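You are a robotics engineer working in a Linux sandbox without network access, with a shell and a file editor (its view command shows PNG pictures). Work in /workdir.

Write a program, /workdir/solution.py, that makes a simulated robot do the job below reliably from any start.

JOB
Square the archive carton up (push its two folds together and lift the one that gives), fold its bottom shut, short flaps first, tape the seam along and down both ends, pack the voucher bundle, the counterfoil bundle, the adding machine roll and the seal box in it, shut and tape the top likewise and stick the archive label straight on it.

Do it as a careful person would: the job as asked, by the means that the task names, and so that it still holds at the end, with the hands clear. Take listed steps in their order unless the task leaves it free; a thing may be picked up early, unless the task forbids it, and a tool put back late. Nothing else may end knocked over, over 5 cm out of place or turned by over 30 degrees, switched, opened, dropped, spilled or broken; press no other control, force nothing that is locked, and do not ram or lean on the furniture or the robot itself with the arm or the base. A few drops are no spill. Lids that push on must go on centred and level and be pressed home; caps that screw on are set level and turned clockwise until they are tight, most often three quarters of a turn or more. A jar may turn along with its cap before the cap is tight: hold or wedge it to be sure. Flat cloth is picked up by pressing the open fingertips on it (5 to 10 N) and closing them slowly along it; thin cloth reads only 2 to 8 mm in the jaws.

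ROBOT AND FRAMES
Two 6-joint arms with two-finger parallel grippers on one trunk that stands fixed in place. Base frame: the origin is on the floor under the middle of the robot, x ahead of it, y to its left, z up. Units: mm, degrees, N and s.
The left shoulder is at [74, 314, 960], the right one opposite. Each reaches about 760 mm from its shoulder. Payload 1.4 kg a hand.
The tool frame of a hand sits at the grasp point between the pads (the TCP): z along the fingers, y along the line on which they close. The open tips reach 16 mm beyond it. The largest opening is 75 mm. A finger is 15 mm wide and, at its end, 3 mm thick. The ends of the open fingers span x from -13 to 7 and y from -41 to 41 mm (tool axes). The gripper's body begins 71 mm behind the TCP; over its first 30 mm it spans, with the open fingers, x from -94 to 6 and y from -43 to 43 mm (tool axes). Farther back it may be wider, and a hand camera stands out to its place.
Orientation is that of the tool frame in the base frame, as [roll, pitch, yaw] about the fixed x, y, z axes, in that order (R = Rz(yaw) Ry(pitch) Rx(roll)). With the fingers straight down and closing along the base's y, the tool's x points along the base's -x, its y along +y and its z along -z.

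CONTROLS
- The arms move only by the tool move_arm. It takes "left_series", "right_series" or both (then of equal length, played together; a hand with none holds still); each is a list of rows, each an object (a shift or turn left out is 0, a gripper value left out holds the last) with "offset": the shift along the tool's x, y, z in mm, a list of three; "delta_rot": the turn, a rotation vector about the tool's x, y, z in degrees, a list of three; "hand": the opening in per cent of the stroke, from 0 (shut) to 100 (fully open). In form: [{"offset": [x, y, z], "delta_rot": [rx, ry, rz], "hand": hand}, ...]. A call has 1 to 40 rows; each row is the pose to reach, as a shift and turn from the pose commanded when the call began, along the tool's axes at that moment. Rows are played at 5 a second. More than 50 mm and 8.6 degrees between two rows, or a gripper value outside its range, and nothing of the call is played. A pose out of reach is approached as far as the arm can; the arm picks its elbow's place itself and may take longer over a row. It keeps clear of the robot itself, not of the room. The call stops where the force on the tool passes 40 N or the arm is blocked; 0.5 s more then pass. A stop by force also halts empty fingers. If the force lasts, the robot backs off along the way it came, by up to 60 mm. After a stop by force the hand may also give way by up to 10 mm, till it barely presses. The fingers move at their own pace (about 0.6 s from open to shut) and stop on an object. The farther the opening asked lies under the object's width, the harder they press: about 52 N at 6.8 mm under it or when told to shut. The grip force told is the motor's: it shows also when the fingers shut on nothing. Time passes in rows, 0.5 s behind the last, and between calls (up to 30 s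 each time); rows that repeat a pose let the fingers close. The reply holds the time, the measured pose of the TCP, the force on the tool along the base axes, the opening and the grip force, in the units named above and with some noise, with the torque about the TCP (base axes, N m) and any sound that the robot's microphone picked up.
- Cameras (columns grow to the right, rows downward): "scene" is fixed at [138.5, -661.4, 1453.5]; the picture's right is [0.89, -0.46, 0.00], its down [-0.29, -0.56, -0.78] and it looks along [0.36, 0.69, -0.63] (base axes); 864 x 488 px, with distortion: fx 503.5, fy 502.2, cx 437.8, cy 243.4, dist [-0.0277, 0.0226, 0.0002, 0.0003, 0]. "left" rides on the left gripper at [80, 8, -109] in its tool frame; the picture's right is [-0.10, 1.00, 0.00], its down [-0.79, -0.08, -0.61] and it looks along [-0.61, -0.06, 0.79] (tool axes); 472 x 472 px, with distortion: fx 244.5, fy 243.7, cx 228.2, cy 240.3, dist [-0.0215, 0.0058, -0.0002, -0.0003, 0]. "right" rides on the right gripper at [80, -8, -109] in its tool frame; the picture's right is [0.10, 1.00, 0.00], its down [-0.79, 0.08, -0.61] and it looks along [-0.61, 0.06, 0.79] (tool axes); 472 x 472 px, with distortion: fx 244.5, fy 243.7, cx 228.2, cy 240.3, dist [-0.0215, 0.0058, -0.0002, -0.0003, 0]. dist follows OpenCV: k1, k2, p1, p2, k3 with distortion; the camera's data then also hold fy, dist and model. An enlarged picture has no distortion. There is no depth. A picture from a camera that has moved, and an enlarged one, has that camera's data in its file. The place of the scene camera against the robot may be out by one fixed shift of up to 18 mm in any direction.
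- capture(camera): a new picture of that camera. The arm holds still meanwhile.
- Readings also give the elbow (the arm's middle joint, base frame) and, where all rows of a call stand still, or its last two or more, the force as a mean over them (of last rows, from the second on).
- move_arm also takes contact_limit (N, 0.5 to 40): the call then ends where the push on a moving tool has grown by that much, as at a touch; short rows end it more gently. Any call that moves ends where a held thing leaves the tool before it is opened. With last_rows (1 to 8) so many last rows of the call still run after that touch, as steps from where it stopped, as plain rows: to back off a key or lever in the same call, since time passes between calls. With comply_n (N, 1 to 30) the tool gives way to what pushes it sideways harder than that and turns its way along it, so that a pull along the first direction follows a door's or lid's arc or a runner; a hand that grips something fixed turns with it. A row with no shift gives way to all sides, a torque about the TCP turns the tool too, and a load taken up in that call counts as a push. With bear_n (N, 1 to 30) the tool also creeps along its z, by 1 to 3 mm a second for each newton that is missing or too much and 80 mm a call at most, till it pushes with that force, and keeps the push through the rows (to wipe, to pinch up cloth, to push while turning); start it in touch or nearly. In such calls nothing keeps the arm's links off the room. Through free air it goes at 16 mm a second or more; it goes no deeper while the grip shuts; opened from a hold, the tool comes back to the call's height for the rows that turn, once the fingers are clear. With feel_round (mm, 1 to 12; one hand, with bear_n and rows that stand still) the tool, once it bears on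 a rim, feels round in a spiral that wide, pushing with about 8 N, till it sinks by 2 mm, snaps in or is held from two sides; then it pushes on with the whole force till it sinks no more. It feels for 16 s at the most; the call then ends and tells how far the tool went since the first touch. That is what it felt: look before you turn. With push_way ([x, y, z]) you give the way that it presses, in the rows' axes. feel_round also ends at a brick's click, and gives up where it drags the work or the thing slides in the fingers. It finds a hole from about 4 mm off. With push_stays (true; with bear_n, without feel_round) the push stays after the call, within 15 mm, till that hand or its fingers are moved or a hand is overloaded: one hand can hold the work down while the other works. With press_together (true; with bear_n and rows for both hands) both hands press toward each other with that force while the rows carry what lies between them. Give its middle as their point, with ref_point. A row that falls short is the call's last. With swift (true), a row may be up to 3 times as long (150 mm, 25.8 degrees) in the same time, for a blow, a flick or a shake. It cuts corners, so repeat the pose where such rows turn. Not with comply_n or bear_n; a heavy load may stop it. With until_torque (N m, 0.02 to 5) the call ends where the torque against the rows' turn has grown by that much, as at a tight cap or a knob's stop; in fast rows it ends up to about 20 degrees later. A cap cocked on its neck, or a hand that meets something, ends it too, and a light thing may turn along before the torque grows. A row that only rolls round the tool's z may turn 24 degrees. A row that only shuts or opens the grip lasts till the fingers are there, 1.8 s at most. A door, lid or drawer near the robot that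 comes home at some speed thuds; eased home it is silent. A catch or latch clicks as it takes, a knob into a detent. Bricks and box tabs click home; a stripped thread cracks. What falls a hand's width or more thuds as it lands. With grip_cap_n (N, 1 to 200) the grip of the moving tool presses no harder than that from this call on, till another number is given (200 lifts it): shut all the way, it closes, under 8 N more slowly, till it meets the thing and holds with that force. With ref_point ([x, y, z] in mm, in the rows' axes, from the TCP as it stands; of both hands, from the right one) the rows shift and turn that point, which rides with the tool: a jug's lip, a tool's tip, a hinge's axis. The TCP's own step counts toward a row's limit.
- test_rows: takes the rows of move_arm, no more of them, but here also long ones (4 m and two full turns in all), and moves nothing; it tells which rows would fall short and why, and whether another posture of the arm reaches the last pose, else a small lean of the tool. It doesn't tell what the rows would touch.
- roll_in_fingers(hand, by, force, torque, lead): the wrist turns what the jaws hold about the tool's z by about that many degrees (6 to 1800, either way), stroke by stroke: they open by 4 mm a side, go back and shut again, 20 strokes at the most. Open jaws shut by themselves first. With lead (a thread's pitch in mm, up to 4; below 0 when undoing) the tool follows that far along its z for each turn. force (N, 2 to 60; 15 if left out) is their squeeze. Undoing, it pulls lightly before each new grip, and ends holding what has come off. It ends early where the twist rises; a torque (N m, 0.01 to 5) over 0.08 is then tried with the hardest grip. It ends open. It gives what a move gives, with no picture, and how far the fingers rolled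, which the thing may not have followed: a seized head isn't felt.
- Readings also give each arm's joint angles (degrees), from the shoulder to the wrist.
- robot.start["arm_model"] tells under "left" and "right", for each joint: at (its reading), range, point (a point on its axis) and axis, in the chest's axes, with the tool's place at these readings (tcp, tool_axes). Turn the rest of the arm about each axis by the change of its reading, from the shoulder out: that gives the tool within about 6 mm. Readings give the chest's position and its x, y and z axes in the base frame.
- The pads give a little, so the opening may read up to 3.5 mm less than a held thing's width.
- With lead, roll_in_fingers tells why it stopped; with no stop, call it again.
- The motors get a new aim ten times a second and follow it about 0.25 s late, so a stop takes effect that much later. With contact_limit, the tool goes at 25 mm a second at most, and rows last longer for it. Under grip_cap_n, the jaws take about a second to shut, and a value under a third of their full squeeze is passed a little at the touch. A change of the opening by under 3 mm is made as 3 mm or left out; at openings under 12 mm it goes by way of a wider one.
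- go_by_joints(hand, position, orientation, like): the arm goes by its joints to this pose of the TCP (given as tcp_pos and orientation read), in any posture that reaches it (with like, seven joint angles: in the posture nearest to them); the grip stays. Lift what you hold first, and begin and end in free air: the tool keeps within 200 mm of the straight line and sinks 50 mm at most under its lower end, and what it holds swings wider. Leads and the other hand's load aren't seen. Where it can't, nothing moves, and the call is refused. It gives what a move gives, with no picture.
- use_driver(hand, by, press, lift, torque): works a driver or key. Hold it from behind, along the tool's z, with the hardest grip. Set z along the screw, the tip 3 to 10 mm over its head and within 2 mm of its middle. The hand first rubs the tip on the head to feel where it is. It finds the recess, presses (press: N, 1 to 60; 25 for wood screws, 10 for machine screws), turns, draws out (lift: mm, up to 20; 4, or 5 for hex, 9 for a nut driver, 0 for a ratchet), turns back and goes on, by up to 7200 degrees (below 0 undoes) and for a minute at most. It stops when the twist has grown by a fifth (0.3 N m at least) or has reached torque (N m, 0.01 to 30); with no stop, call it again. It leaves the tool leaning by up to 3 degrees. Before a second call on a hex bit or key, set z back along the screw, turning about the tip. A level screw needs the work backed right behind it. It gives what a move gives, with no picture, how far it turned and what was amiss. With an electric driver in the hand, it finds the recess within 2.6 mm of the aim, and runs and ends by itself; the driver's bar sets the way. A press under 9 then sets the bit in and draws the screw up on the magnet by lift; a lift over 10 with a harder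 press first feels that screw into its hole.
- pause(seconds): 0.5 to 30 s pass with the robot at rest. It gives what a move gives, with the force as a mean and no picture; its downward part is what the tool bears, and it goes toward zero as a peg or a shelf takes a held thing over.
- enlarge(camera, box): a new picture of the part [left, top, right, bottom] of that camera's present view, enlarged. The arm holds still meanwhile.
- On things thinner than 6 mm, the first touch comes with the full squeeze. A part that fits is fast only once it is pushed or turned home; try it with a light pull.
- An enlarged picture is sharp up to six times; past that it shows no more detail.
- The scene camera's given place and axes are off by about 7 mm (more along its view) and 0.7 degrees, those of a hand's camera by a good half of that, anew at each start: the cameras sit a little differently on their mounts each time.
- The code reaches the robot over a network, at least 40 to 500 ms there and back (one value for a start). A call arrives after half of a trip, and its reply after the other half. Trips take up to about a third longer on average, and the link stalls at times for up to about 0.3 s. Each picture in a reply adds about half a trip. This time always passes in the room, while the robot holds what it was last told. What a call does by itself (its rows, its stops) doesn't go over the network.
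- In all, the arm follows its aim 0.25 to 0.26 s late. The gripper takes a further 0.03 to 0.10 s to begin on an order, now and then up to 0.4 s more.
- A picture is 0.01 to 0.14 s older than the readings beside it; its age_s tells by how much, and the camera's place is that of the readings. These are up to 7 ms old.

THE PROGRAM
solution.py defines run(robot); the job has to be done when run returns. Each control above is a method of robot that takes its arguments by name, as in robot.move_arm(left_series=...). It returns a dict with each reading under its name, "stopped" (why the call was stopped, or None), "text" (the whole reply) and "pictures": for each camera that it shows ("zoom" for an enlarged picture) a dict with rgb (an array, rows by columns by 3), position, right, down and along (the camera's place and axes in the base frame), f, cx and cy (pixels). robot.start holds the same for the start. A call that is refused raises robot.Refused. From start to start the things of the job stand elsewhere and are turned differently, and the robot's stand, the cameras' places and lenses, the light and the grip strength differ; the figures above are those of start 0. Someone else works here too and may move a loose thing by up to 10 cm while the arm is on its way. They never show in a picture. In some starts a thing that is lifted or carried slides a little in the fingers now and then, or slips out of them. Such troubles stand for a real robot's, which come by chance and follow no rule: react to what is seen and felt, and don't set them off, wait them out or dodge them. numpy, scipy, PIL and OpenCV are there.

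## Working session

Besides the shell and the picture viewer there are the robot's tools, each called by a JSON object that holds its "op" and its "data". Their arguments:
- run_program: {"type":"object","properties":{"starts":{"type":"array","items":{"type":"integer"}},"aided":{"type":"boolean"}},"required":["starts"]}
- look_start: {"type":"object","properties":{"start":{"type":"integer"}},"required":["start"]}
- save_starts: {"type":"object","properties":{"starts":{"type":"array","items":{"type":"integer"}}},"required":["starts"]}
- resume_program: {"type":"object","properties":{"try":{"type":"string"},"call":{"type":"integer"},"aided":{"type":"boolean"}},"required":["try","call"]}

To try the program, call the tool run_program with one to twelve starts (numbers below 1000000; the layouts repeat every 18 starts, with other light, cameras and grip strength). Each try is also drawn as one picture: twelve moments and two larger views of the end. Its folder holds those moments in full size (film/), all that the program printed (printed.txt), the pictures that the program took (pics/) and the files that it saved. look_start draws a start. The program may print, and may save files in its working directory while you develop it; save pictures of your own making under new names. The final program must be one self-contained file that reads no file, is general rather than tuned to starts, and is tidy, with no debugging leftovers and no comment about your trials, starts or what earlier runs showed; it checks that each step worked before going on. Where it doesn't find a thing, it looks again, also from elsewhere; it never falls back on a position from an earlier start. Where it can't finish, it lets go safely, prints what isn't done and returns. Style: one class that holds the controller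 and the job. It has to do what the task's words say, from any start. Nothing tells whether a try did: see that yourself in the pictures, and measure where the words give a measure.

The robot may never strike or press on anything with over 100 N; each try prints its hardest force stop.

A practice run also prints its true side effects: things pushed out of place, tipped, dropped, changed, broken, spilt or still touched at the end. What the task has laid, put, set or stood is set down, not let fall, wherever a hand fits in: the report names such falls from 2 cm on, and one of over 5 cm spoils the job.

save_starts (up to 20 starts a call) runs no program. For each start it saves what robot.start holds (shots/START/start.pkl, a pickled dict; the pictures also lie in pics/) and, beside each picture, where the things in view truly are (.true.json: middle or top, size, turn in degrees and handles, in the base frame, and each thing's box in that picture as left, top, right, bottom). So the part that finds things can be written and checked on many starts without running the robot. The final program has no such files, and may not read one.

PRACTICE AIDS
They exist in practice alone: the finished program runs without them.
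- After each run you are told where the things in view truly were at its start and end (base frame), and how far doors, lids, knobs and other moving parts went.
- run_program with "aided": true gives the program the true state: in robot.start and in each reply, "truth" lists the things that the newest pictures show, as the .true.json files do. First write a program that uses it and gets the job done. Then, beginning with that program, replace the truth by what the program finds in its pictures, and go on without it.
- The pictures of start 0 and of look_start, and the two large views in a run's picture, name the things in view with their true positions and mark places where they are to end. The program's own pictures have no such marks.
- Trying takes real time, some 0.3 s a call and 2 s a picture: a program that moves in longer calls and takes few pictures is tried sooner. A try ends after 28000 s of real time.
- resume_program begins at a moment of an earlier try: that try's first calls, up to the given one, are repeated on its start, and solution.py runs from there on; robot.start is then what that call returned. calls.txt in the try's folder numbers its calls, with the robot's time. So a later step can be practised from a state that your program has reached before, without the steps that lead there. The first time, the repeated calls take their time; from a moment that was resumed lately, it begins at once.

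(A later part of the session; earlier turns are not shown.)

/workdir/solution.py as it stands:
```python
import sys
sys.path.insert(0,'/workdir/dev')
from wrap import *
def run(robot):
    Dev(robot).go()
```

```bash
cd /workdir; cat src/c_calibration.py src/d_sight.py
```

```text
    # ------------------------------------------------------------------ calibration

    @staticmethod
    def features(shot, plane, size):
        """Features of a plane in a picture: their places on it, their rays and their descriptors."""
        step = 1.2
        grey = cv2.cvtColor(shot.rgb, cv2.COLOR_RGB2GRAY).astype(np.float32)
        view, free = (rectify(shot, image, plane, size, step) for image in (grey, shot.free))
        free = cv2.erode(free, np.ones((9, 9)))
        if free.sum() < 3000:
            return None
        view = 255 * np.clip(view / np.percentile(view[free > 0], 98), 0, 1) ** .8
        sift = cv2.SIFT_create(1500, contrastThreshold=.02, enable_precise_upscale=True)
        points, descriptors = sift.detectAndCompute(view.astype(np.uint8), free)
        if len(points) < 20:
            return None
        places = np.array([point.pt for point in points]) * step
        local = apply(inverse(shot.pose) @ plane, np.c_[places, np.zeros(len(places))])
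        return SimpleNamespace(places=places, rays=unit(local),
                               descriptors=np.sqrt(descriptors / descriptors.sum(1, keepdims=True)))

    def match(self, shots, plane, size, reach, flat):
        """Rows (picture, ray, other picture, ray) for features that lie within reach of each other on a plane."""
        found, rows = [self.features(shot, plane, size) for shot in shots], []
        for (i, a), (j, b) in itertools.combinations(enumerate(found), 2):
            if a is None or b is None or shots[i].camera == shots[j].camera == 'scene':
                continue
            likeness = a.descriptors @ b.descriptors.T * (cdist(a.places, b.places) < reach)
            best, (second, first) = likeness.argmax(1), np.sort(likeness, axis=1)[:, -2:].T
            good = (likeness.argmax(0)[best] == np.arange(len(best))) & (first > .88) & (1 - first < .7 * (1 - second))
            if flat and good.sum() >= 12:
                inliers = cv2.findHomography(a.places[good], b.places[best[good]], cv2.RANSAC, 2.5)[1]
                good[good] = inliers.ravel() > 0
            if good.sum() >= (12 if flat else 3):
                ends = [np.c_[np.full(good.sum(), k), rays] for k, rays in ((i, a.rays[good]), (j, b.rays[best[good]]))]
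                rows.append(np.hstack(ends[::-1] if shots[j].camera == 'scene' else ends)[:30])
        return np.vstack(rows + [np.zeros((0, 8))])

    @staticmethod
    def bundle(shots, leaflet, on_leaflet, on_desk, scales):
        """The cameras' poses and the leaflet's plane that explain the matches best, whatever the arms read."""
        def unpack(x):
            cameras = np.array([shot.pose @ nudge(six) for shot, six in zip(shots, x[3:].reshape(-1, 6))])
            return cameras, leaflet @ nudge([*x[:2], 0, 0, 0, x[2]])

        def sights(cameras, rows):
            return [(cameras[k, :3, 3], np.einsum('nij,nj->ni', cameras[k, :3, :3], rays))
                    for k, rays in ((rows[:, c].astype(int), rows[:, c + 1:c + 4]) for c in (0, 4))]

        def errors(x):
            cameras, plane = unpack(x)
            (a, u), (b, v) = sights(cameras, on_leaflet)
            spots = a + u * ((plane[:3, 3] - a) @ plane[:3, 2] / (u @ plane[:3, 2]))[:, None]
            misses = (unit(spots - b) - v).ravel()
            (a, u), (b, v) = sights(cameras, on_desk)
            base = unit(b - a)
            spans = np.sqrt(1 - ((base * u).sum(1) ** 2 + (base * v).sum(1) ** 2) / 2)
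            return 244 * np.r_[misses, (np.cross(u, v) * base).sum(1) / spans]

        sigma = np.r_[1, 5, 60, [1, 1, 1, 4, 4, 4] * len(shots)]
        x = 0 * sigma
        for scale in scales:
            x = least_squares(errors, x, 0 * x, sigma, scale, 2)[0]
        return unpack(x)

    def fit_arms(self, shots, cameras, leaflet):
        """Set the errors of the arms and cameras so that they explain these poses, up to their common frame."""
        def regauged(p, x):
            middle = vec(400, 0, 1000)
            return shifted(nudge(x[:6]) @ pose(p[:3, :3], (p[:3, 3] - middle) * (1 + x[6] / 100)), *middle)

        def errors(x):
            for arm, values in zip(self.arms.values(), x[13:].reshape(2, 16)):
                arm.offsets, arm.base, arm.mount, arm.flex = values[:6], values[6:9], nudge(values[9:15]), 1 + values[15]
            self.scene.mount = nudge(x[7:13])
            gaps = [inverse(self.camera_pose(shot)) @ regauged(camera, x) for shot, camera in zip(shots, cameras)]
            return np.ravel([[*rotvec(gap[:3, :3]) / .08, *gap[:3, 3] / (1.5 if shot.camera == 'scene' else .6)]
                             for shot, gap in zip(shots, gaps)])

        sigma = np.r_[[5] * 3, [50] * 3, 3, [.7] * 3, 10, 10, 15,
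                      ([1, .6, .6, 2.5, 2.5, 2.5] + [7] * 3 + [.3] * 3 + [2.5, 2.5, 6, .15]) * 2]
        x = 0 * sigma
        for scale in (100, 8, 2):
            x, left = least_squares(errors, x, 0 * x, sigma, scale, 2)
        return regauged(leaflet, x), np.median(abs(left))

    def calibrate(self, shots):
        """Find how far the arms and the cameras truly are from their readings, from what the pictures share."""
        leaflet, on_desk = LEAFLET, np.zeros((0, 8))
        for reach, scales in ((200, (30, 6, 1.5)), (15, (2, 1, .5))):
            on_leaflet = self.match(shots, leaflet @ frame(-420, -230), (840, 460), reach, True)
            if reach < 100:
                on_desk = self.match(shots, frame(230, -650, DESK + 25), (520, 1150), 70, False)
            cameras, leaflet = self.bundle(shots, leaflet, on_leaflet, on_desk, scales)
            matched = np.bincount(np.r_[on_leaflet, on_desk][:, [0, 4]].astype(int).ravel(), minlength=len(shots)) > 60
            leaflet, misfit = self.fit_arms(list(itertools.compress(shots, matched)), cameras[matched], leaflet)
            for shot in shots:
                self.place_picture(shot)
        if misfit > 1.5 or matched.sum() < 14:
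            raise RuntimeError('the pictures do not agree with each other')
        self.learn_white(shots, leaflet)
        return leaflet

    def learn_white(self, shots, leaflet):
        """Take the leaflet's paper for white, for each camera."""
        for camera in (*HANDS, 'scene'):
            views = [(rectify(shot, shot.rgb, leaflet @ frame(-120, -100), (240, 200), 4),
                      rectify(shot, shot.free, leaflet @ frame(-120, -100), (240, 200), 4))
                     for shot in shots if shot.camera == camera]
            whites = [np.percentile(rgb[free > 0], 75, axis=0) for rgb, free in views if free.mean() > .3]
            self.white[camera] = np.median(whites or [(200, 200, 200)], axis=0).astype(np.float32)

    # ------------------------------------------------------------------ finding things

    def likeness(self, shots, shape, p, moves, step):
        """How well the pictures show the shape at the pose p after each of these moves (x, y, z, yaw): 0 to 1."""
        turns, which = np.unique(moves[:, 3], return_inverse=True)
        turns = np.array([p[:3, :3] @ rot(z=yaw) for yaw in turns])
        centres = apply(p, moves[:, :3])
        size = np.ptp(corners(shape), axis=0).max()
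        sums, counts = np.zeros((2, len(moves))), np.zeros((2, len(moves)))
        for shot in shots:
            blur = np.clip(.5 * step * shot.lens[0, 0] / np.linalg.norm(shot.pose[:3, 3] - p[:3, 3]), .6, 12)
            image = cv2.GaussianBlur(shot.rgb.astype(np.float32), (0, 0), blur) / self.white[shot.camera]
            image = np.dstack([image, shot.free.astype(np.float32)])

            def pixels(points):
                places = np.einsum('tij,nj->tni', turns, points)[which] + centres[:, None]
                return project(shot, places).astype(np.float32)

            def read(at):
                return np.vstack([cv2.remap(image, part, None, cv2.INTER_LINEAR)
                                  for part in np.array_split(at, len(at) // 30000 + 1)])

            edges, spots = samples(shape, apply(inverse(p), shot.pose[:3, 3]), size / (8 if step > 2 else 20))
            if not len(edges) or not len(spots):
                continue
            at = pixels(edges[:, :3])
            across = (pixels(edges[:, :3] + edges[:, 3:]) - at)[..., ::-1] * np.float32([1, -1])
            across *= (.6 + blur) / (np.linalg.norm(across, axis=2, keepdims=True) + 1e-6)
            a, b, inside = read(at + across), read(at - across), read(pixels(spots[:, :3]))
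            contrast = np.linalg.norm((a - b)[..., :3], axis=2)
            tint = np.log(inside[..., :3] + .03) - np.log(spots[:, 3:] + .03)
            shade = tint.mean(2, keepdims=True)
            fit = np.exp(-(((tint - shade) / .17) ** 2).sum(2) - (shade[..., 0] / .9) ** 2)
            for i, (value, free) in enumerate(((contrast / (contrast + .15), a[..., 3] * b[..., 3]),
                                               (fit, inside[..., 3]))):
                sums[i] += (value * free).mean(1)
                counts[i] += free.mean(1)
        return (.65, .35) @ (sums / (counts + .15)) * np.clip(counts[0] / .45, 0, 1)

    def locate(self, shots, shape, guess, reach=25, turn=10, lift=0):
        """The pose near the guess at which the pictures show the shape best, and how well they do."""
        radius = np.linalg.norm(corners(shape)[:, :2], axis=1).max()

        def search(p, step, *spans):
            grids = (np.linspace(-span, span, 2 * int(np.ceil(span / unit_step - .01)) + 1)
                     for span, unit_step in zip(spans, (step, step, step, np.degrees(1.5 * step / radius))))
            moves = np.array(list(itertools.product(*grids)))
            scores, found = self.likeness(shots, shape, p, moves, step), []
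            while scores.max() > -1 and len(found) < 4:
                best = moves[scores.argmax()]
                found.append((p @ frame(*best), scores.max()))
                scores[np.linalg.norm(moves[:, :2] - best[:2], axis=1) < 2.5 * step] = -1
            return found

        step = np.clip(reach / 8, 3, min(radius / 5, 13))
        found = search(guess, step, reach, reach, lift, turn)
        while step > .7:
            spans = step, step, step * (lift > 0), np.degrees(1.5 * step / radius) * (turn > 0)
            step /= 2 if step < 5 else 2.5
            found = sorted((search(p, step, *spans)[0] for p, _ in found), key=lambda item: -item[1])
            found = found[:3 if step > 2.5 else 1]
        return found[0]

    def level(self, shots, height):
        """Shift the frame in which the arms and cameras were calibrated up by height."""
        for arm in self.arms.values():
            arm.base = arm.base + (0, 0, height)
        told = self.scene.shot.told
        self.scene.mount = inverse(told) @ shifted(told @ self.scene.mount, z=height)
        for shot in shots:
            self.place_picture(shot)

    def search(self, shots, options, turn):
        """Which of these (shape, pose) the pictures show, there or a hand's width off: (score, index, pose)."""
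        found = []
        for index, (shape, guess) in enumerate(options):
            for reach, most, doubt in ((24, 12, 0), (120, 180, .03)):
                p, score = self.locate(shots, shape, guess, reach, min(turn, most))
                found.append((score - doubt, index, p))
        return max(found, key=lambda item: item[0])

    def hide_behind_carton(self, shots, place):
        """Do not use the scene camera's pixels where the carton stands in front of a place."""
        centre, half = self.obstacles['carton']
        box = apply(centre, half * list(itertools.product((-1, 1), repeat=3)))
        for shot in shots:
            if shot.camera == 'scene' and np.diff(cdist([shot.pose[:3, 3]], [centre[:3, 3], place])) > 50:
                cv2.fillConvexPoly(shot.free, cv2.convexHull(project(shot, box).round().astype(np.int32)), 0)

    def viewpoints(self, hands, centre, distance, attempt):
        """Postures with room round them from which the hands' cameras see a place; others at each attempt."""
        postures, others = {}, None
        for hand in hands:
            options = (pose(leaning(-SIDE[hand] * (heading + (0, -22, 18)[attempt % 3]), lean), centre,
                            (15, 0, distance * part - 109))
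                       for part in (1, .85, 1.15) for lean in (48, 38, 58, 28) for heading in (62, 45, 25, 80, 0))
            view = self.best(options, lambda p: self.strain(hand, [p], 25, 0, others), 3)
            postures[hand] = self.posture(hand, view)[0]
            others = self.balls(hand, postures[hand], 0)
        return postures

    def find(self, name, options, hands=HANDS, turn=25, shots=None):
        """Look for a thing, from several sides if need be; note where it is, and tell which (shape, pose) it has."""
        guess = options[0][1]
        points = np.vstack([apply(p, corners(shape)) for shape, p in options])
        centre, radius = (points.min(0) + points.max(0)) / 2, np.linalg.norm(np.ptp(points, axis=0)) / 2
        self.add_obstacle(name, guess, apply(inverse(guess), points))
        for attempt in range(4):
            if attempt or not shots:
                distance = np.clip(2.1 * radius + 40 * attempt, 280, 400)
                self.travel(opening=SHUT, **self.viewpoints(hands, centre, distance, attempt))
                shots = [self.capture(hand) for hand in hands] + self.enlarge(centre, radius + 120)
            if 'carton' in self.obstacles:
                self.hide_behind_carton(shots, centre)
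            score, index, p = self.search(shots, options, turn)
            if score > {'carton': .32, 'label': .55}.get(name, .37):
                self.places[name], self.shapes[name], self.latest = p, options[index][0], shots
                self.add_obstacle(name, p, corners(self.shapes[name]))
                return index
        raise RuntimeError(f'the {name} is not to be seen')

    def look_round(self):
        """Calibrate, find all things of the job and choose the place of work between them."""
        shots = self.survey()
        leaflet = self.calibrate(shots)
        shots = [shots[i] for i in (0, 1, 2, 3, 4, 5, 6, 7, 10, 11, -2, -1)]
        label = self.locate(shots, LABEL_SHAPE, frame(405, -375, 834), 190, 10)[0]
        label = self.locate(shots, LABEL_SHAPE, label, 12, 4, 18)[0]
        self.level(shots, 840 - label[2, 3])
        leaflet = self.locate(shots, LEAFLET_SHAPE, shifted(leaflet, z=840 - label[2, 3]), 200, 3)[0]
        self.add_obstacle('leaflet', leaflet, ((-210, -160, -20), (210, 151, 0)))
        self.add_obstacle('desk', frame(), ((250, -1000, 600), (1200, 1000, DESK)))
        self.find('label', [(LABEL_SHAPE, shifted(label, z=840 - label[2, 3]))], ['right'], 10, shots)
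        feeder = self.places['feeder'] = shifted(self.places['label'], z=DESK - 840)
        self.add_obstacle('feeder', feeder, ((-33, -60, 0), (86, 60, 87)))
        self.add_obstacle('tape board', feeder, ((-58, -235, 0), (222, 95, 12)))
        self.add_obstacle('tape sign', feeder, ((212, -235, 0), (222, 95, 28)))
        self.find('gun', [(GUN_SHAPE, feeder @ frame(97, -213, 41, -90))], ['right'], 15, shots)
        for name, good in GOODS.items():
            turn = 0 if good[0][0] == good[0][1] else 90
            guess = self.locate(shots, good_shape(*good), frame(510, 270, BOARD), 200, turn)[0]
            self.find(name, [(good_shape(*good), guess)], ['left'], turn, shots)
        voucher, counterfoil = (self.places[name][:3, 3] for name in list(GOODS)[:2])
        board = pose(facing((0, 0, 1), voucher - counterfoil), (voucher + counterfoil) / 2)
        self.add_obstacle('goods board', board, ((-142, -80, -12), (142, 80, 0)))
        self.find('carton', [(FLAT_SHAPE, frame(455, 40, DESK))], HANDS, 35, shots)

        right = feeder[1, 3] + 95
        left = apply(board, [(x, y, 0) for x in (-140, 140) for y in (-80, 80)])[:, 1].min()
        near, far = feeder[0, 3] - 88, apply(leaflet, (0, -151, 0))[0]
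        y = right + 288 + np.clip((left - right - 460) / 3, 0, 20)
        self.places['flat'] = frame(min(480 - .3 * max(y, 0), far - 130), y, DESK)
        self.places['work'] = frame(np.clip(440, near + 112, far - 150), np.clip(-30, right + 144, left - 146))
```

```bash
cd /workdir; cat src/e_erect.py src/f_fold.py
```

```text
    # ------------------------------------------------------------------ squaring and turning the carton

    def find_carton(self, guess=None, shape=None):
        self.find('carton', [(shape or self.shapes['carton'], self.places['carton'] if guess is None else guess)])

    def attempt(self, action, *arguments):
        """Do an action, and tell whether it went through; if not, let go."""
        try:
            action(*arguments)
            return True
        except (RuntimeError, self.robot.Refused) as trouble:
            print(f'Trouble: {trouble}')
            self.let_go()
            return False

    def let_go(self):
        """Stop pushing, open the fingers and draw back and up from whatever they touch."""
        busy = [hand for hand, arm in self.arms.items()
                if arm.push.any() or len(arm.load) or self.clearance(self.balls(hand, arm.q)) < 15]
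        for hand in busy:
            arm = self.arms[hand]
            with suppress(RuntimeError):
                self.move(**{hand: self.where(hand)}, push=FREE, least=3)
                if arm.opening > 1 and not len(arm.load):
                    self.grip(hand, arm.opening + 12)
                away = backed(self.where(hand), 30)
                self.move(**{hand: [away, shifted(away, -10, 0, 60)]}, speed=80)

    def change(self, action, shape, height, place='carton'):
        """Repeat an action till the carton is seen to have this shape, with its middle at this height."""
        for _ in range(3):
            self.attempt(action)
            p = shifted(self.places[place], z=height - self.places[place][2, 3])
            if self.find('carton', [(shape, p), (self.shapes['carton'], self.places['carton'])]) == 0:
                return
        raise RuntimeError('the carton does not take its shape')

    def approach(self, ways, opening=SHUT, speed=60):
        """Travel to the first pose of each hand's way to the carton, then follow the rest of it."""
        self.travel(opening=opening, **{hand: way[0] for hand, way in ways.items()})
        self.move(**{hand: way[1:] for hand, way in ways.items()}, speed=speed)

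    def press(self, push, **options):
        """Stay, and let the hands' pushes grow or fade."""
        self.move(**{hand: self.goal(hand) for hand in push}, push=push, **{'least': 3, **options})

    def slide_flat(self):
        """Slide the flat carton under two fingertips to where both of its folds can be reached."""
        start, end = self.places['carton'], self.places['flat']
        fingers = {'left': pose(leaning(-30, 20), (0, 60, 11), TIP), 'right': pose(leaning(30, 20), (0, -200, 14), TIP)}
        self.approach(both(lambda hand: [shifted(start @ fingers[hand], z=up) for up in (45, 0)]))
        self.press(both(lambda hand: (0, 0, -5)))
        shifts = both(lambda hand: ((end - start) @ fingers[hand])[:3, 3])
        self.move(**both(lambda hand: [blend(start, end, t) @ fingers[hand] for t in (.25, .5, .75, 1)]), speed=50,
                  push=both(lambda hand: 2 * shifts[hand] / (np.linalg.norm(shifts[hand]) + 5) + (0, 0, -5)))
        for _ in range(2):
            for hand in HANDS:
                self.firm(hand, vec(0, 0, 1))
            self.press(both(lambda hand: self.arms[hand].push))
        self.press(FREE)
        self.move(**both(lambda hand: shifted(end @ fingers[hand], z=50)), speed=100)
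        self.find_carton(end)

    def push_folds(self):
        """Squeeze the two folds, lift the right one, and bend the walls past square so that they spring back to it."""
        for _ in range(3):
            if (abs(self.places['carton'] - self.places['flat'])[:2, [0, 3]] > ((1, 18), (.07, 7))).any():
                self.slide_flat()
        flat = self.places['carton']
        axes = flat[:3, :3]

        def left(y, z):
            return flat @ pose(rot(x=-29) @ facing((.1, 0, -1), (-1, 0, 0)), (0, y, z), (3, 3, 15))

        def right(y, z, roll=0., lean=2., outward=.15, height=12.):
            return flat @ pose(rot(x=-lean) @ facing((outward, 0, -1), (-cos(roll), -sin(roll), 0)), (0, y, z),
                               (-(2 + height) * sin(roll), (3 + .29 * height) * cos(roll), 14 - height))

        def arc(angle):
            return right(-106 - 153 * cos(angle), 6 + 153 * sin(angle), np.interp(angle, (35, 70), (0, 85)),
                         np.interp(angle, (60, 85, 110, 150), (2, 14, 14, 0)), .15 + angle / 400,
                         np.interp(angle, (14, 45, 90), (11, 16, 20)))

        self.approach({'left': [left(126, z) for z in (70, 20, -2)], 'right': [right(-274, z) for z in (80, 30, 11)]})
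        self.press({'left': (0, 0, -3), 'right': (0, 0, -1)})
        self.move(left(108, -2), right(-256, 11), speed=25, hold=2)
        self.move(left(111, -2), right(-259, 11), least=3, push={'left': axes @ (0, -5, -3), 'right': axes @ (0, 5, 0)})
        self.move(right=right(-256, 50), speed=25)
        for force in (14, 20, 26):
            self.press({'left': axes @ (0, -force, -5), 'right': axes @ (0, force, -2)}, least=4)
        for first, last, across, down in ((14, 25, 14, 4), (25, 40, 9, 4), (40, 70, 6, 8), (70, 88, 3.5, 14)):
            self.move(self.goal('left'), [arc(angle) for angle in np.linspace(first, last, 4)[1:]], speed=70,
                      push={'left': axes @ (0, -.6 * across, -1), 'right': axes @ (0, across, -down)})
        self.move([left(130, 12), left(150, 70), left(290, 200)], push=FREE)
        for first, last, across, down in ((88, 100, 1, 13), (100, 115, 0, 7), (115, 132, 0, 6)):
            self.move(right=[arc(angle) for angle in np.linspace(first, last, 4)[1:]], speed=70,
                      push={'right': axes @ (0, across, -down)})
        self.call('pause', seconds=6)
        self.move(right=[arc(115), arc(100), shifted(arc(90), 0, -30, 30)], speed=80, push=FREE)

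    def square_up(self):
        self.find_carton()
        self.change(self.push_folds, lying(tube_shape()), LYING)

    def upend(self, height):
        """Lift the lying carton by its upper flap and stand it on its far end, at the place of work."""
        carton, work, length = self.places['carton'], self.places['work'], height - DESK + 105

        def way(hand, side, slant):
            def pinch(place, tilt, yaw=0.):
                along, aside = vec(cos(tilt), 0, -sin(tilt)), vec(0, SIDE[hand], 0)
                return pose(rot(z=yaw) @ facing(cos(slant) * along - sin(slant) * aside, aside), place)

            def arc(tilt, up):
                return apply(work, (151 * sin(tilt) - length * cos(tilt) - 76, side,
                                    DESK + length * sin(tilt) + 151 * cos(tilt) + up))

            start, yaw = apply(carton, (-105, side, 80)), yaw_of(carton)
            lifted = [pinch([*(start + (arc(70, 0) - start) * part)[:2], arc(tilt, 22)[2]], tilt, yaw * (1 - part))
                      for tilt, part in ((12, 0), (30, .25), (50, .6), (70, 1))]
            lowered = [pinch(arc(tilt, up), min(tilt, 85)) for tilt, up in ((78, 0), (84, -2), (90, -2))]
            return [backed(pinch(start, 12, yaw), 45), pinch(start, 12, yaw)] + lifted + lowered

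        del self.obstacles['carton']
        options = [(hand, SIDE[hand] * side, slant) for side in (40, 70, 0) for hand in HANDS for slant in (30, 15, 45)]
        hand, side, slant = self.best(options, lambda option: self.strain(option[0], way(*option), 10, 34))
        poses = way(hand, side, slant)
        self.add_obstacle('carton', carton, ((-121, -115, -77), (height - DESK, 115, 79)))
        self.approach({hand: poses[:2]}, {hand: 34}, 80)
        if self.grip(hand, 0) < .8:
            raise RuntimeError('the fingers missed the flap')
        self.move(**{hand: poses[2:6]}, speed=80, spin=30)
        self.move(**{hand: poses[6:]}, speed=35, spin=20)
        self.grip(hand, 22)
        self.move(**{hand: [backed(poses[-1], 40), shifted(backed(poses[-1], 50), z=45)]}, speed=80)

    def stand_tube(self):
        self.change(lambda: self.upend(ON_FLAPS), tube_shape(), ON_FLAPS, 'work')

    def tumble(self):
        """Clamp the carton by its end walls and lay it down with its open end toward the robot."""
        carton = self.places['carton']

        def clamp(hand, x, z, turn, out=0.):
            pitch = 55 - turn * (hand == 'left')
            slant = min(24, np.degrees(np.arcsin(.22 / cos(pitch)))) if hand == 'left' else 23
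            inward, along = vec(0, -SIDE[hand], 0), vec(sin(pitch), 0, -cos(pitch))
            return carton @ pose(facing(cos(slant) * inward + sin(slant) * along, along),
                                 (x, SIDE[hand] * (112 + out), z + DESK - ON_FLAPS), (-2, 0, 14))

        self.approach(both(lambda hand: [clamp(hand, -58, 130, 0, out) for out in (25, 1)]), {'left': 46, 'right': 0})
        self.press(both(lambda hand: carton[:3, :3] @ (0, -10 * SIDE[hand], .5)), least=4)
        way = ((0, -58, 18), (20, -48, 18), (45, -11, 18), (70, 14, 18), (84, 14, 12), (84, 14, 0), (86, 14, -3))
        self.move(**both(lambda hand: [clamp(hand, x, 130 * cos(turn) + 134 * sin(turn) + up, turn)
                                       for turn, x, up in way]), speed=70, spin=25, least=2)
        self.move(**both(lambda hand: clamp(hand, 14, 134, 86)), push=FREE, least=3)
        self.move(**both(lambda hand: clamp(hand, 14, 142, 80, 20)))

    def turn_over(self):
        self.change(self.tumble, lying(tube_shape(bottom=TAPED)), LYING)
        self.change(lambda: self.upend(UPRIGHT), tube_shape(bottom=TAPED), UPRIGHT, 'work')

    def twist(self, turn):
        """Turn the standing carton about its middle between two fingers: left by its sides, right by its ends."""
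        carton = self.places['carton']
        fingers = ({'left': (leaning(-75, 36, -15), (77, 80), (1, 0, 0)),
                    'right': (leaning(15, 30), (-77, -85), (-1, 0, 0))} if turn > 0 else
                   {'left': (leaning(-60, 28, -25), (12, 113), (0, 1, 0)),
                    'right': (leaning(15, 28, 15), (-12, -113), (0, -1, 0))})

        def finger(hand, angle, out, up=0):
            rotation, place, normal = fingers[hand]
            tool = pose(rotation, (*place, LID - 28), TIP)
            edges = apply(tool, FINGER_EDGES)
            inside = ((edges - (*place, 0)) @ normal)[edges[:, 2] < LID].min()
            return carton @ frame(z=up, yaw=angle) @ shifted(tool, *vec(*normal) * (out - inside))

        def squeeze(angle):
            return both(lambda hand: carton[:3, :3] @ rot(z=angle) @ fingers[hand][2] * (-4 if turn < 0 else 0))

        self.approach(both(lambda hand: [finger(hand, 0, *at) for at in ((22, 60), (18, 0), (1, 0))]), speed=100)
        self.press(squeeze(0))
        angles = np.linspace(0, turn + 2 * np.sign(turn), 7)
        self.move(**both(lambda hand: [finger(hand, angle, 0) for angle in angles]), speed=60, push=squeeze(turn))
        self.places['carton'] = carton @ frame(yaw=turn)
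        self.press(FREE)
        self.move(**both(lambda hand: [finger(hand, turn, 20), finger(hand, turn, 30, 70)]))

    def swivel(self, yaw, within=6):
        for _ in range(4):
            turn = yaw - yaw_of(self.places['carton'])
            if abs(turn) < within:
                return
            self.attempt(self.twist, turn)
            self.find('carton', [(self.shapes['carton'], self.places['carton'])], turn=max(25, abs(turn)))
        raise RuntimeError('the carton does not turn')

    # ------------------------------------------------------------------ folding and packing

    def on_short_flap(self, hand, angle):
        """The pose of a fingertip on a short flap that is folded so far, and the push that holds it there."""
        carton, side = self.places['carton'], SIDE[hand]
        outward = vec(0, side * cos(angle), sin(angle))
        place = vec(-2, side * (111.5 - 58 * sin(angle)), 41.7 + 58 * cos(angle)) + 2.5 * outward
        lean = np.interp(angle, (100, 150), (38, 14))
        tool = pose(facing((.03, -side * sin(lean), -cos(lean)), (0, side, 0)), place,
                    (np.interp(angle, (60, 100), (0, 5)), 0, 14))
        return carton @ tool, carton[:3, :3] @ outward * -np.interp(angle, (0, 40, 100, 120), (1.5, 6.4, 6.4, 3.5))

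    def fold_short_flaps(self, over):
        """Fold both short flaps; the hands named bend theirs far over, so that it stays down, and let go."""
        def fold(hands, angles, **options):
            for first, last in zip(angles, angles[1:]):
                self.move(**{hand: [self.on_short_flap(hand, a)[0] for a in np.linspace(first, last, 4)[1:]]
                             for hand in hands}, speed=50,
                          push={hand: self.on_short_flap(hand, last)[1] for hand in hands}, **options)

        def away(hand, angle, y, z):
            return shifted(self.on_short_flap(hand, angle)[0], *self.places['carton'][:3, :3] @ (0, SIDE[hand] * y, z))

        self.approach(both(lambda hand: [away(hand, 0, y, 0) for y in (30, 0)]))
        fold(HANDS, (0, 20, 45, 70, 92))
        fold(over, (92, 122, 142))
        fold(over, (142, 160), hold=10)
        self.move(**{hand: [away(hand, angle, 0, 0) for angle in (140, 120, 100, 80, 55)] + [away(hand, 55, 50, 55)]
                     for hand in over}, speed=100, push=FREE)

    def on_long_flap(self, hand, angle):
        """The pose of a finger whose slanting back rides on a long flap's edge, and its push: left on the near one."""
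        side, late = SIDE[hand], max(0, angle - 50) / 40
        tip = 76 * vec(sin(min(angle, 50)), cos(min(angle, 50))) - ((26, 15) if hand == 'left' else (22, 18))
        tip += (vec(55, 2) - tip) * late
        rotation = (facing((0, -sin(50), -cos(50)), (-1, 0, 0)) if hand == 'left' else
                    rot(y=-35) @ facing((0, sin(50), -cos(50)), (0, -1, 0)))
        push = (side * np.interp(angle, (0, 20, 50, 90), (2, 3, 3, 0)), 0,
                -np.interp(angle, (0, 20, 50, 70, 90), (2, 3.5, 4, 5.5, 8.5)))
        place = (side * (tip[0] - 76), side * (15 * late - 9) - 5, 45.7 + tip[1])
        return self.places['carton'] @ pose(rotation, place, TIP), self.places['carton'][:3, :3] @ push

    def plough(self, hands, angles):
        """Fold these hands' long flaps through the angles."""
        if angles[0] == 0:
            self.approach({hand: [shifted(self.on_long_flap(hand, 0)[0], -10 * SIDE[hand], 0, 22),
                                  self.on_long_flap(hand, 0)[0]] for hand in hands})
        for first, last in zip(angles, angles[1:]):
            self.move(**{hand: [self.on_long_flap(hand, a)[0] for a in ((first + last) / 2, last)] for hand in hands},
                      speed=50, push={hand: self.on_long_flap(hand, last)[1] for hand in hands})

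    def fold_long_flaps(self, angles):
        self.plough(HANDS, angles)
        self.call('pause', seconds=3)
        self.move(**both(lambda hand: [self.on_long_flap(hand, angle)[0] for angle in (70, 50, 35)]
                         + [shifted(self.on_long_flap(hand, 35)[0], 0, 60 * SIDE[hand], 40)]), speed=100, push=FREE)

    def fold_bottom(self):
        def fold():
            self.fold_short_flaps(HANDS)
            self.find_carton(shape=tube_shape((90, 0)))
            self.fold_long_flaps((0, 15, 32, 50, 68, 80, 90))

        self.change(fold, tube_shape(FOLDED), ON_FLAPS)

    def fold_top(self):
        """The goods leave room to bend only the right short flap over, so the far long flap traps the left one."""
        def fold():
            self.fold_short_flaps(['right'])
            self.plough(['right'], (0, 15, 32, 50))
            held = self.goal('left')
            self.move([shifted(held, 0, 5, 15), shifted(held, 0, 30, 70)], push=FREE)
            self.plough(['left'], (0, 15, 32, 50))
            self.fold_long_flaps((50, 68, 80, 90))

        self.change(fold, tube_shape(FOLDED, TAPED), UPRIGHT)

    def hover(self, name, hand, turn, grasp, opening, height=65):
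        """Go above a thing and look again till it is seen to lie there; returns the pose that takes it."""
        for _ in range(4):
            before = self.places[name]
            self.travel(opening={hand: opening}, **{hand: backed(grasp(before), height)})
            self.find(name, [(self.shapes[name], before)], [hand], turn,
                      [self.capture(hand)] + self.enlarge(before[:3, 3], 300))
            tool = grasp(self.places[name])
            if (apart(self.goal(hand), backed(tool, height)) < (12, 15)).all():
                return tool
        raise RuntimeError(f'the {name} does not stay in its place')

    def good_grasp(self, name, p, off, opening):
        """The pose, as upright as the left hand can make it, that takes a good off its middle by its sides."""
        length, width, height = GOODS[name][0]
        if length == width:
            p = frame(*p[:3, 3], 90)
        options = [p @ frame(yaw=yaw) @ pose(np.diag([1., -1, -1]), (-off, 0, height - 3)) for yaw in (0, 180)]
        wrists = [self.posture('left', option) for option in options]
        tool = self.true_pose('left', min(wrists, key=lambda item: item[1].sum() + abs(item[0][5]) / 20)[0])
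        lowest = apply(tool, [(0, side * opening / 2, 16) for side in (-1, 1)])[:, 2].min()
        return shifted(tool, z=max(0, p[2, 3] + 1 - lowest))

    def draw_nearer(self, name):
        """Slide a good that lies at the end of the left hand's reach toward the robot."""
        finger = pose(leaning(0, 30), apply(self.places[name], (0, 0, GOODS[name][0][2])), TIP)
        self.approach({'left': [shifted(finger, z=up) for up in (40, 0)]})
        self.press({'left': (0, 0, -4)})
        self.move(shifted(finger, -28), speed=30, push={'left': (-1.5, 0, -4)}, hold=2)
        self.press(FREE)
        self.move(shifted(finger, -28, 0, 40), speed=80)
        self.places[name] = shifted(self.places[name], -25)

    def carry(self, name, x, y, off, lean, floor):
        """Set a good down in the carton at (x, y), floor above its bottom, gripped off its middle and leaning."""
        (length, width, height), arm, carton = GOODS[name][0], self.arms['left'], self.places['carton']
        opening = min(75, width + 16)

        def grasp(p):
            return self.good_grasp(name, p, off, opening)

        def inside(up):
            low = floor + height - 3 + width / 2 * sin(abs(lean)) + 7 + DESK - UPRIGHT
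            return carton @ pose(rot(y=-lean) @ rot(z=90) @ np.diag([1., -1, -1]),
                                 (x - min(up, 80) * sin(lean) / cos(lean), y, low + up))

        tool = self.hover(name, 'left', 90 * (length != width), grasp, opening)
        if abs(tool[2, 1]) > sin(8):
            self.draw_nearer(name)
            tool = self.hover(name, 'left', 90 * (length != width), grasp, opening)
        self.move([backed(tool, 40), tool], speed=80)
        self.firm('left')
        self.move(tool, least=2)
        if abs(self.grip('left', 0, 14) - width + 1) > 6:
            raise RuntimeError(f'the fingers missed the {name}')
        del self.obstacles[name]
        arm.weight, arm.load = 1, vec(*[(off + end * (length - width) / 2, 0, height / 2, width * .6) for end in (-1, 1)])
        self.move(backed(tool, 65), speed=100)
        self.travel(inside(190 - floor))
        self.move([inside(up) for up in (150 - floor, 110, 70, 40, 10)], speed=120)
        self.move(inside(0), speed=40)
        self.grip('left', arm.opening + 9, 200)
        arm.weight, arm.load = 0, np.zeros((0, 4))
        self.move([inside(up) for up in (25, 70, 110, 160 - floor)], speed=150)

    def pack(self):
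        for name, place in zip(GOODS, ((33, 5, 10, 10, 0), (-25, 5, 10, -6, 0), (31, 12, 0, 8, 28), (-25, 8, 0, -5, 24))):
            if not any(self.attempt(self.carry, name, *place) for _ in range(4)):
                raise RuntimeError(f'the {name} is not packed')
        self.find_carton()
```

```bash
cd /workdir; cat dev/wrap.py; cat dev/lg.sh dev/full.sh dev/res.sh; ls; ls -d runs/08* 2>/dev/null || ls -d */08*
```

```text
"""dev wrapper: logging, truth, saved pictures, resume"""
import sys,os,pickle,copy,time,traceback
sys.path.insert(0,'/workdir/dev')
from job import *
from PIL import Image
np.set_printoptions(suppress=True,linewidth=170,precision=1)
class Dev(CartonJob):
    def __init__(s,robot,resume=None):
        s.n=0; s.t=0; s.truth={}; s.logf=open('log.txt','w'); s.shots=[]; s.finds=[]; s.hist={}; s.t0=time.time()
        if resume:
            d=pickle.load(open(f'/workdir/runs/{resume[0]}/state.pkl','rb'))
            s.__dict__.update(d[resume[1]]); s.hist={k:v for k,v in d.items() if k<=resume[1]}; s.robot=robot; s.note(robot.start)
        else: super().__init__(robot)
    def log(s,*a): print(f'[{s.n} t={s.t:.0f} w={time.time()-s.t0:.0f}]',*a,file=s.logf,flush=True)
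    def mark(s,tag=''):
        s.hist[s.n]=copy.deepcopy({k:v for k,v in s.__dict__.items() if k not in('robot','logf','hist','shots','t0','finds','latest')}); s.log('MARK',tag)
        pickle.dump(s.hist,open('state.pkl','wb'))
    def close(s):
        s.mark('END'); pickle.dump(s.shots,open('shots.pkl','wb')); pickle.dump(s.finds,open('finds.pkl','wb'))
    def note(s,r):
        super().note(r); s.t=r.get('time',s.t)
        for t in r.get('truth') or []: s.truth[t['name'].replace('archive carton ','')]=dict(t,n=s.n)
    def call(s,name,**kw):
        s.n+=1
        try: r=super().call(name,**kw)
        except RuntimeError as e: s.log('STOP',name,str(e)[:200]); s.status(); raise
        except Exception as e: s.n-=1; s.log('REFUSED',name,e); raise
        extra=[l for l in r['text'].split('\n') if not l.startswith(('left_','right_','time','chest','left joints','right joints','taken')) and 'times; it has' not in l and not l.startswith('stops so far')]
        if r['stopped'] or extra: s.log(name,'STOP' if r['stopped'] else '',extra or r['stopped'])
        return r
    def read_picture(s,camera,picture):
        p=super().read_picture(camera,picture); p.n=s.n; p.truth=copy.deepcopy(s.truth); s.shots.append(p); return p
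    def status(s,tag='',hs=HANDS):
        for h in ([hs] if isinstance(hs,str) else hs):
            a=s.arms[h]; s.log(tag,h[0],'p',s.where(h)[:3,3],'lag',s.goal(h)[:3,3]-s.where(h)[:3,3],round(apart(s.goal(h),s.where(h))[1],1),'F',a.force,'op',a.opening)
    def angles(s,tag=''):
        t=s.truth.get('archive carton',{})
        s.log(tag,'carton',t.get('centre'),t.get('yaw'),t.get('tilt'),t.get('n'),' '.join(k.replace(' flap','').replace(' bottom','B').replace(' top','T').replace(' wall','W')+'=%d'%v['now']+('' if v['n']==s.n else '?') for k,v in sorted(s.truth.items()) if 'now' in v and 'drawer' not in k))
    def find(s,name,options,*a,**k):
        i=super().find(name,options,*a,**k); p=s.places[name]
        t=s.truth.get({'carton':'archive carton','label':'archive label','gun':'red tape gun'}.get(name,name))
        if t:
            c=vec(*t['centre']); y=t['yaw']
            if name=='carton' and p[2,3]<760 and 'back wall' in s.truth:
                b=s.truth['back wall']; t=dict(t,n=b['n']); c=vec(*b['centre'])+p[:3,1]*150
            if name=='carton' and 790<c[2]<890: c=min((c+rot(z=y+k*90)@vec(76,0,0) for k in (1,3)),key=lambda v:np.linalg.norm((v-p[:3,3])[:2]))
            if name=='gun': p=p@frame(-141,51)
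            s.log('FOUND',name,i,p[:3,3],round(yaw_of(p),1),'err',(p[:3,3]-c)[:2],round((yaw_of(p)-y+45)%90-45,1),'age',s.n-t['n'])
        if name=='carton': s.angles()
        return i
    def search(s,shots,options,turn):
        r=super().search(shots,options,turn); s.log('score %.2f'%r[0],r[1],'from guess',apart(r[2],options[r[1]][1]))
        s.finds.append((s.n,[h.n for h in shots],options,turn,r)); return r
    def let_go(s):
        s.log('TROUBLE',traceback.format_exc().strip().split('\n')[-1][:200],[(x.name,x.lineno) for x in traceback.extract_tb(sys.exc_info()[2])[1:4]]); super().let_go()
    def tape_shows(s):
        r=super().tape_shows(); s.log('TAPE',r,np.round(np.array(s.ratios)*100)); return r
    def move(s,*a,**k):
        f=sys._getframe(1)
        while f.f_code.co_name in('press','approach','roll','dab','lift'): f=f.f_back
        try: super().move(*a,**k)
        finally:
            hs=[h for i,h in enumerate(HANDS) if k.get(h) is not None or len(a)>i and a[i] is not None]
            s.log(f'{f.f_code.co_name}:{f.f_lineno}',*[f"{h[0]} p{s.where(h)[:3,3].round()} lag{(s.goal(h)[:3,3]-s.where(h)[:3,3]).round()} F{s.arms[h].force.round()} o{s.arms[h].opening:.0f}" for h in hs])
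            if f.f_code.co_name not in('lay_tape','pack_good','take_gun','put_gun_back'): s.angles('   ')
    def go(s,first=None,last=None):
        steps=s.steps(); names=[f.__name__ for _,f in steps]; done=[]
        try:
            for n,f in steps[names.index(first) if first else 0:names.index(last)+1 if last else None]:
                s.mark(f.__name__); f(); done.append(f.__name__)
            s.travel(PARKED,PARKED)
        except Exception as e:
            s.log('FAIL',traceback.format_exc()); print('FAIL in',f.__name__,repr(e)[:150])
        finally: s.close()
class Fake:
    """dry run: perfect arms, blank pictures"""
    class Refused(Exception): pass
    def __init__(s,start=16):
        s.start=pickle.load(open(f'/workdir/shots/{start}/start.pkl','rb')); s.pics=s.start['pictures']; s.k=CartonJob(s); s.t=0
        s.q=both(lambda h:s.k.arms[h].q); s.op=both(lambda h:75.); s.cmd=both(lambda h:s.k.arms[h].command)
        s.told=both(lambda h:s.k.read_picture(h,s.pics[h]).told)
        for a in s.k.arms.values(): a.flex=0
    def rep(s):
        r={'stopped':None,'text':'time','time':s.t,'pictures':{}}
        for h in HANDS: r.update({h+'_tcp_pos':0,h+'_joint angles':np.insert(s.q[h],2,0),h+'_wrist_force':[0,0,0],h+'_opening':s.op[h]})
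        return r
    def move_arm(s,**kw):
        for h in HANDS:
            if h+'_series' in kw:
                prev=M0=s.cmd[h]; n=len(kw[h+'_series']); assert n<=40
                for row in kw[h+'_series']:
                    cur=M0@pose(rot(*row['delta_rot']),row['offset']); g=apart(prev,cur); prev=cur; assert g[0]<=50 and g[1]<=8.6,g
                    s.q[h]=s.k.inverse_kinematics(h,cur,s.q[h])[0]; s.op[h]=row.get('hand',s.op[h]/.75)*.75
                s.cmd[h]=cur
        s.t+=n/5+.8
        return s.rep()
    def go_by_joints(s,hand,position,orientation,like):
        s.cmd[hand]=pose(Rotation.from_euler('xyz',orientation,degrees=True).as_matrix(),position); return s.rep()
    def pause(s,seconds): s.t+=seconds; return s.rep()
    def capture(s,camera):
        C=s.k.read_pose(camera,s.q[camera])@s.told[camera]; s.t+=.5
        return {'stopped':None,'text':'taken','pictures':{camera:dict(s.pics[camera],position=C[:3,3],right=C[:3,0],down=C[:3,1],along=C[:3,2])}}
    def enlarge(s,camera,box): s.t+=.5; return {'stopped':None,'text':'taken','pictures':{'zoom':s.pics[camera]}}
#!/bin/bash
# compact log: lg.sh run [pattern-from]
sed -E 's/ w=[0-9]+\]/]/; s/\.([] ])/\1/g; s/  +/ /g; s/\[ /[/g; s/ (front|back|left|right)[BT]=-?0\??//g' /workdir/runs/$1/log.txt | awk -v p="$2" 'p==""||$0~p{f=1} f' | cut -c1-${W:-170}
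#!/bin/bash
cat > /workdir/solution.py <<G
import sys
sys.path.insert(0,'/workdir/dev')
from wrap import *
def run(robot):
    Dev(robot).go($1)
G
bash /workdir/dev/build.sh
#!/bin/bash
# res.sh run call first last
cat > /workdir/solution.py <<F
import sys
sys.path.insert(0,'/workdir/dev')
from wrap import *
def run(robot):
    Dev(robot,('$1',$2)).go('$3',${4:+'$4'})
F
bash /workdir/dev/build.sh
all_scenes.png
dev
pics
runs
sheet.png
shots
solution.py
src
start0
runs/080_start16
runs/081_start16
runs/082_start16
runs/083_start0
runs/083_start1
runs/083_start13
runs/083_start3
runs/083_start5
runs/083_start8
runs/084_start36
runs/084_start38
runs/084_start40
runs/084_start43
runs/084_start45
runs/084_start49
runs/084_start51
runs/084_start53
```

```bash
cd /workdir; W=170 bash dev/lg.sh 084_start45 "MARK tape_bottom" | grep -vE '^\[[0-9]+ t=[0-9]+\] carton' | head -80
```

```text
[108 t=233] MARK tape_bottom
[110 t=243] twist:1133 l p[542 60 900] lag[-4 -4 2] F[5 -1 -1] o0 r p[345 -125 901] lag[3 5 2] F[-0 -1 -2] o0
[111 t=245] twist:1134 l p[537 60 895] lag[0 -5 7] F[-2 1 -1] o0 r p[345 -125 901] lag[3 4 2] F[-2 -0 -1] o0
[112 t=248] twist:1136 l p[416 93 903] lag[-5 -2 -1] F[2 -0 -0] o0 r p[473 -159 903] lag[1 2 0] F[-3 0 -2] o0
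[113 t=250] twist:1138 l p[417 93 903] lag[-5 -1 -1] F[1 1 1] o0 r p[473 -159 904] lag[0 2 -1] F[-1 -0 0] o0
[114 t=251] twist:1139 l p[431 119 971] lag[0 -1 1] F[0 0 -1] o0 r p[453 -185 969] lag[0 1 4] F[0 1 -1] o0
[118 t=254] score 0.44 0 from guess [6.8 0 ]
[118 t=254] FOUND carton 0 [450 -32.7 871.3] 59.0 err [-1 -0.5] -1.0 age 0
[121 t=262] score 0.54 0 from guess [2.5 0.4]
[121 t=262] FOUND gun 0 [552.8 -426.4 791 ] -90.4 err [-6.2 -4.4] -0.4 age 0
[122 t=266] take_gun:1303 r p[536 -373 797] lag[-2 -1 -2] F[1 -0 0] o42
[124 t=269] take_gun:1308 r p[525 -371 923] lag[-0 -3 2] F[2 0 -3] o22
[127 t=278] lay_tape:1347 l p[387 6 963] lag[3 -2 0] F[-2 1 2] o60
[128 t=280] lay_tape:1348 l p[384 5 934] lag[5 -1 -0] F[-1 3 17] o60
[129 t=282] lay_tape:1351 r p[619 -138 1056] lag[-1 0 4] F[2 -1 -2] o22
[130 t=283] lay_tape:1352 r p[613 -135 1057] lag[-1 0 2] F[2 0 -5] o22
[131 t=284] lay_tape:1353 r p[605 -132 1059] lag[-2 3 0] F[4 0 -4] o22
[132 t=286] lay_tape:1354 r p[604 -129 1059] lag[-1 -0 1] F[4 -4 -4] o22
[133 t=287] move_arm ['heard: rip']
[133 t=287] lay_tape:1356 r p[603 -129 1070] lag[0 -1 3] F[5 -3 -5] o22
[134 t=289] lay_tape:1356 r p[603 -129 1085] lag[0 -0 1] F[3 -2 -6] o22
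[135 t=290] move_arm ['heard: rip']
[135 t=290] lay_tape:1356 r p[603 -128 1102] lag[-0 -1 -2] F[4 -3 -6] o22
[136 t=292] lay_tape:1357 r p[604 -130 1104] lag[-1 1 -3] F[2 0 -4] o22
[137 t=294] lay_tape:1358 r p[595 -125 1117] lag[-1 1 10] F[4 0 -4] o22
[138 t=295] lay_tape:1359 r p[567 -106 1132] lag[-1 -1 -2] F[2 0 -3] o22
[139 t=297] lay_tape:1360 r p[565 -106 1127] lag[1 -1 -3] F[1 -0 -4] o22
[140 t=298] lay_tape:1361 r p[565 -107 1124] lag[-0 0 -0] F[-2 -0 1] o22
[141 t=300] move_arm ['heard: rip']
[141 t=300] lay_tape:1363 r p[534 -88 1126] lag[3 -1 -2] F[2 -1 1] o22
[142 t=302] move_arm ['heard: rip']
[142 t=302] lay_tape:1363 r p[512 -75 1126] lag[-0 0 -2] F[2 -0 4] o22
[143 t=303] lay_tape:1363 r p[486 -59 1127] lag[-0 0 -2] F[1 -1 2] o22
[144 t=306] move_arm ['heard: rip']
[144 t=306] lay_tape:1365 l p[445 48 954] lag[2 0 -1] F[-2 1 -1] o0
[145 t=307] lay_tape:1366 l p[444 49 932] lag[2 -1 -3] F[-1 1 3] o0
[146 t=309] lay_tape:1367 l p[444 50 928] lag[2 -2 1] F[-1 1 15] o0
[147 t=311] move_arm ['heard: rip']
[147 t=311] lay_tape:1369 r p[455 -42 1129] lag[-4 4 -4] F[2 1 2] o22
[148 t=313] move_arm ['heard: rip']
[148 t=313] lay_tape:1369 r p[414 -15 1131] lag[-2 1 -4] F[3 1 2] o22
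[149 t=315] lay_tape:1369 r p[358 16 1129] lag[-0 2 -4] F[1 0 1] o22
[150 t=318] lay_tape:1369 r p[308 47 1117] lag[1 0 -5] F[2 0 1] o22
[151 t=320] lay_tape:1369 r p[263 75 1089] lag[1 -1 -3] F[1 -1 2] o22
[152 t=322] lay_tape:1369 r p[261 76 1089] lag[-1 1 -3] F[0 -0 2] o22
[153 t=323] lay_tape:1369 r p[254 80 1089] lag[2 -0 -3] F[0 -1 1] o22
[154 t=325] lay_tape:1370 r p[252 81 1091] lag[1 -0 -5] F[0 -1 -3] o22
[155 t=326] move_arm ['heard: snap']
[155 t=326] lay_tape:1372 r p[235 93 1076] lag[7 -5 -5] F[0 0 -2] o22
[156 t=328] lay_tape:1372 r p[233 93 1069] lag[3 -2 3] F[0 0 -4] o22
[157 t=329] lay_tape:1374 r p[235 91 1067] lag[5 -2 -2] F[-2 1 -4] o22
[158 t=331] lay_tape:1376 r p[244 86 1066] lag[-4 3 -2] F[-2 2 -6] o22
[159 t=332] lay_tape:1376 r p[239 91 1048] lag[-4 1 -1] F[-4 0 -3] o22
[160 t=334] lay_tape:1376 r p[230 94 1028] lag[-2 2 0] F[-4 3 -2] o22
[161 t=335] lay_tape:1376 r p[230 94 1015] lag[-2 1 2] F[-5 2 -3] o22
[162 t=337] lay_tape:1378 r p[262 74 1038] lag[-0 2 6] F[-2 2 -5] o22
[163 t=339] lay_tape:1379 r p[282 64 1056] lag[-0 0 -1] F[-1 0 -3] o22
[164 t=340] lay_tape:1380 r p[259 76 1062] lag[0 2 9] F[0 -0 -6] o22
[165 t=343] lay_tape:1381 r p[251 83 1139] lag[-0 -1 2] F[-0 0 -5] o22
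[166 t=345] lay_tape:1382 l p[446 86 995] lag[0 2 3] F[-1 0 -1] o0
[168 t=353] put_gun_back:1315 r p[540 -373 819] lag[-6 -2 -4] F[-0 2 -4] o22
[169 t=354] put_gun_back:1318 r p[537 -374 810] lag[-3 -0 -3] F[1 0 -4] o22
[170 t=356] put_gun_back:1318 r p[536 -379 802] lag[-2 5 -8] F[-1 0 -2] o22
[171 t=357] put_gun_back:1320 r p[535 -379 799] lag[-0 5 -4] F[0 1 0] o22
[173 t=360] put_gun_back:1322 r p[533 -377 863] lag[1 3 7] F[3 1 0] o42
[177 t=364] score 0.43 0 from guess [6.2 2.5]
[177 t=364] FOUND carton 0 [454.1 -28.1 871.3] 61.5 err [-1.4 -1.8] -1.5 age 0
[179 t=376] twist:1133 l p[345 40 903] lag[2 -0 -0] F[-2 2 -0] o0 r p[552 -104 897] lag[1 2 6] F[5 2 1] o0
[180 t=377] twist:1134 l p[351 40 906] lag[-4 0 -3] F[-3 3 -1] o0 r p[549 -101 899] lag[4 -1 4] F[5 -2 1] o0
[181 t=380] twist:1136 l p[470 94 904] lag[-2 3 -1] F[-1 5 0] o0 r p[431 -146 900] lag[1 -3 3] F[1 -3 0] o0
[182 t=382] twist:1138 l p[467 97 904] lag[0 1 -1] F[1 -0 1] o0 r p[432 -150 902] lag[-1 1 0] F[-2 -1 -2] o0
[183 t=383] twist:1139 l p[461 126 971] lag[2 2 2] F[-2 1 -2] o0 r p[437 -181 967] lag[-1 2 6] F[-2 1 -1] o0
[187 t=386] score 0.40 0 from guess [5.4 2.4]
[187 t=386] FOUND carton 0 [458.6 -31.1 871.3] -2.4 err [-2.3 -6.5] -0.4 age 0
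[187 t=386] TAPE False [169 57 53 82 98 100 48 41 99 100]
[189 t=396] twist:1133 l p[562 54 911] lag[-5 -2 -9] F[-0 0 0] o0 r p[359 -114 904] lag[0 1 -1] F[-3 -1 1] o0
[190 t=398] twist:1134 l p[559 56 910] lag[-2 -3 -8] F[-5 2 -1] o0 r p[359 -115 904] lag[1 1 -1] F[-1 -0 -0] o0
[191 t=401] twist:1136 l p[429 94 902] lag[-2 -1 -0] F[1 -0 1] o0 r p[488 -158 905] lag[1 2 -2] F[-4 -0 -0] o0
[192 t=403] twist:1138 l p[429 94 902] lag[-2 -1 -0] F[0 -1 2] o0 r p[489 -158 905] lag[0 2 -2] F[-2 -0 0] o0
[193 t=404] twist:1139 l p[447 119 970] lag[-0 1 2] F[1 -1 -0] o0 r p[467 -181 971] lag[2 -2 2] F[-2 0 -1] o0
```

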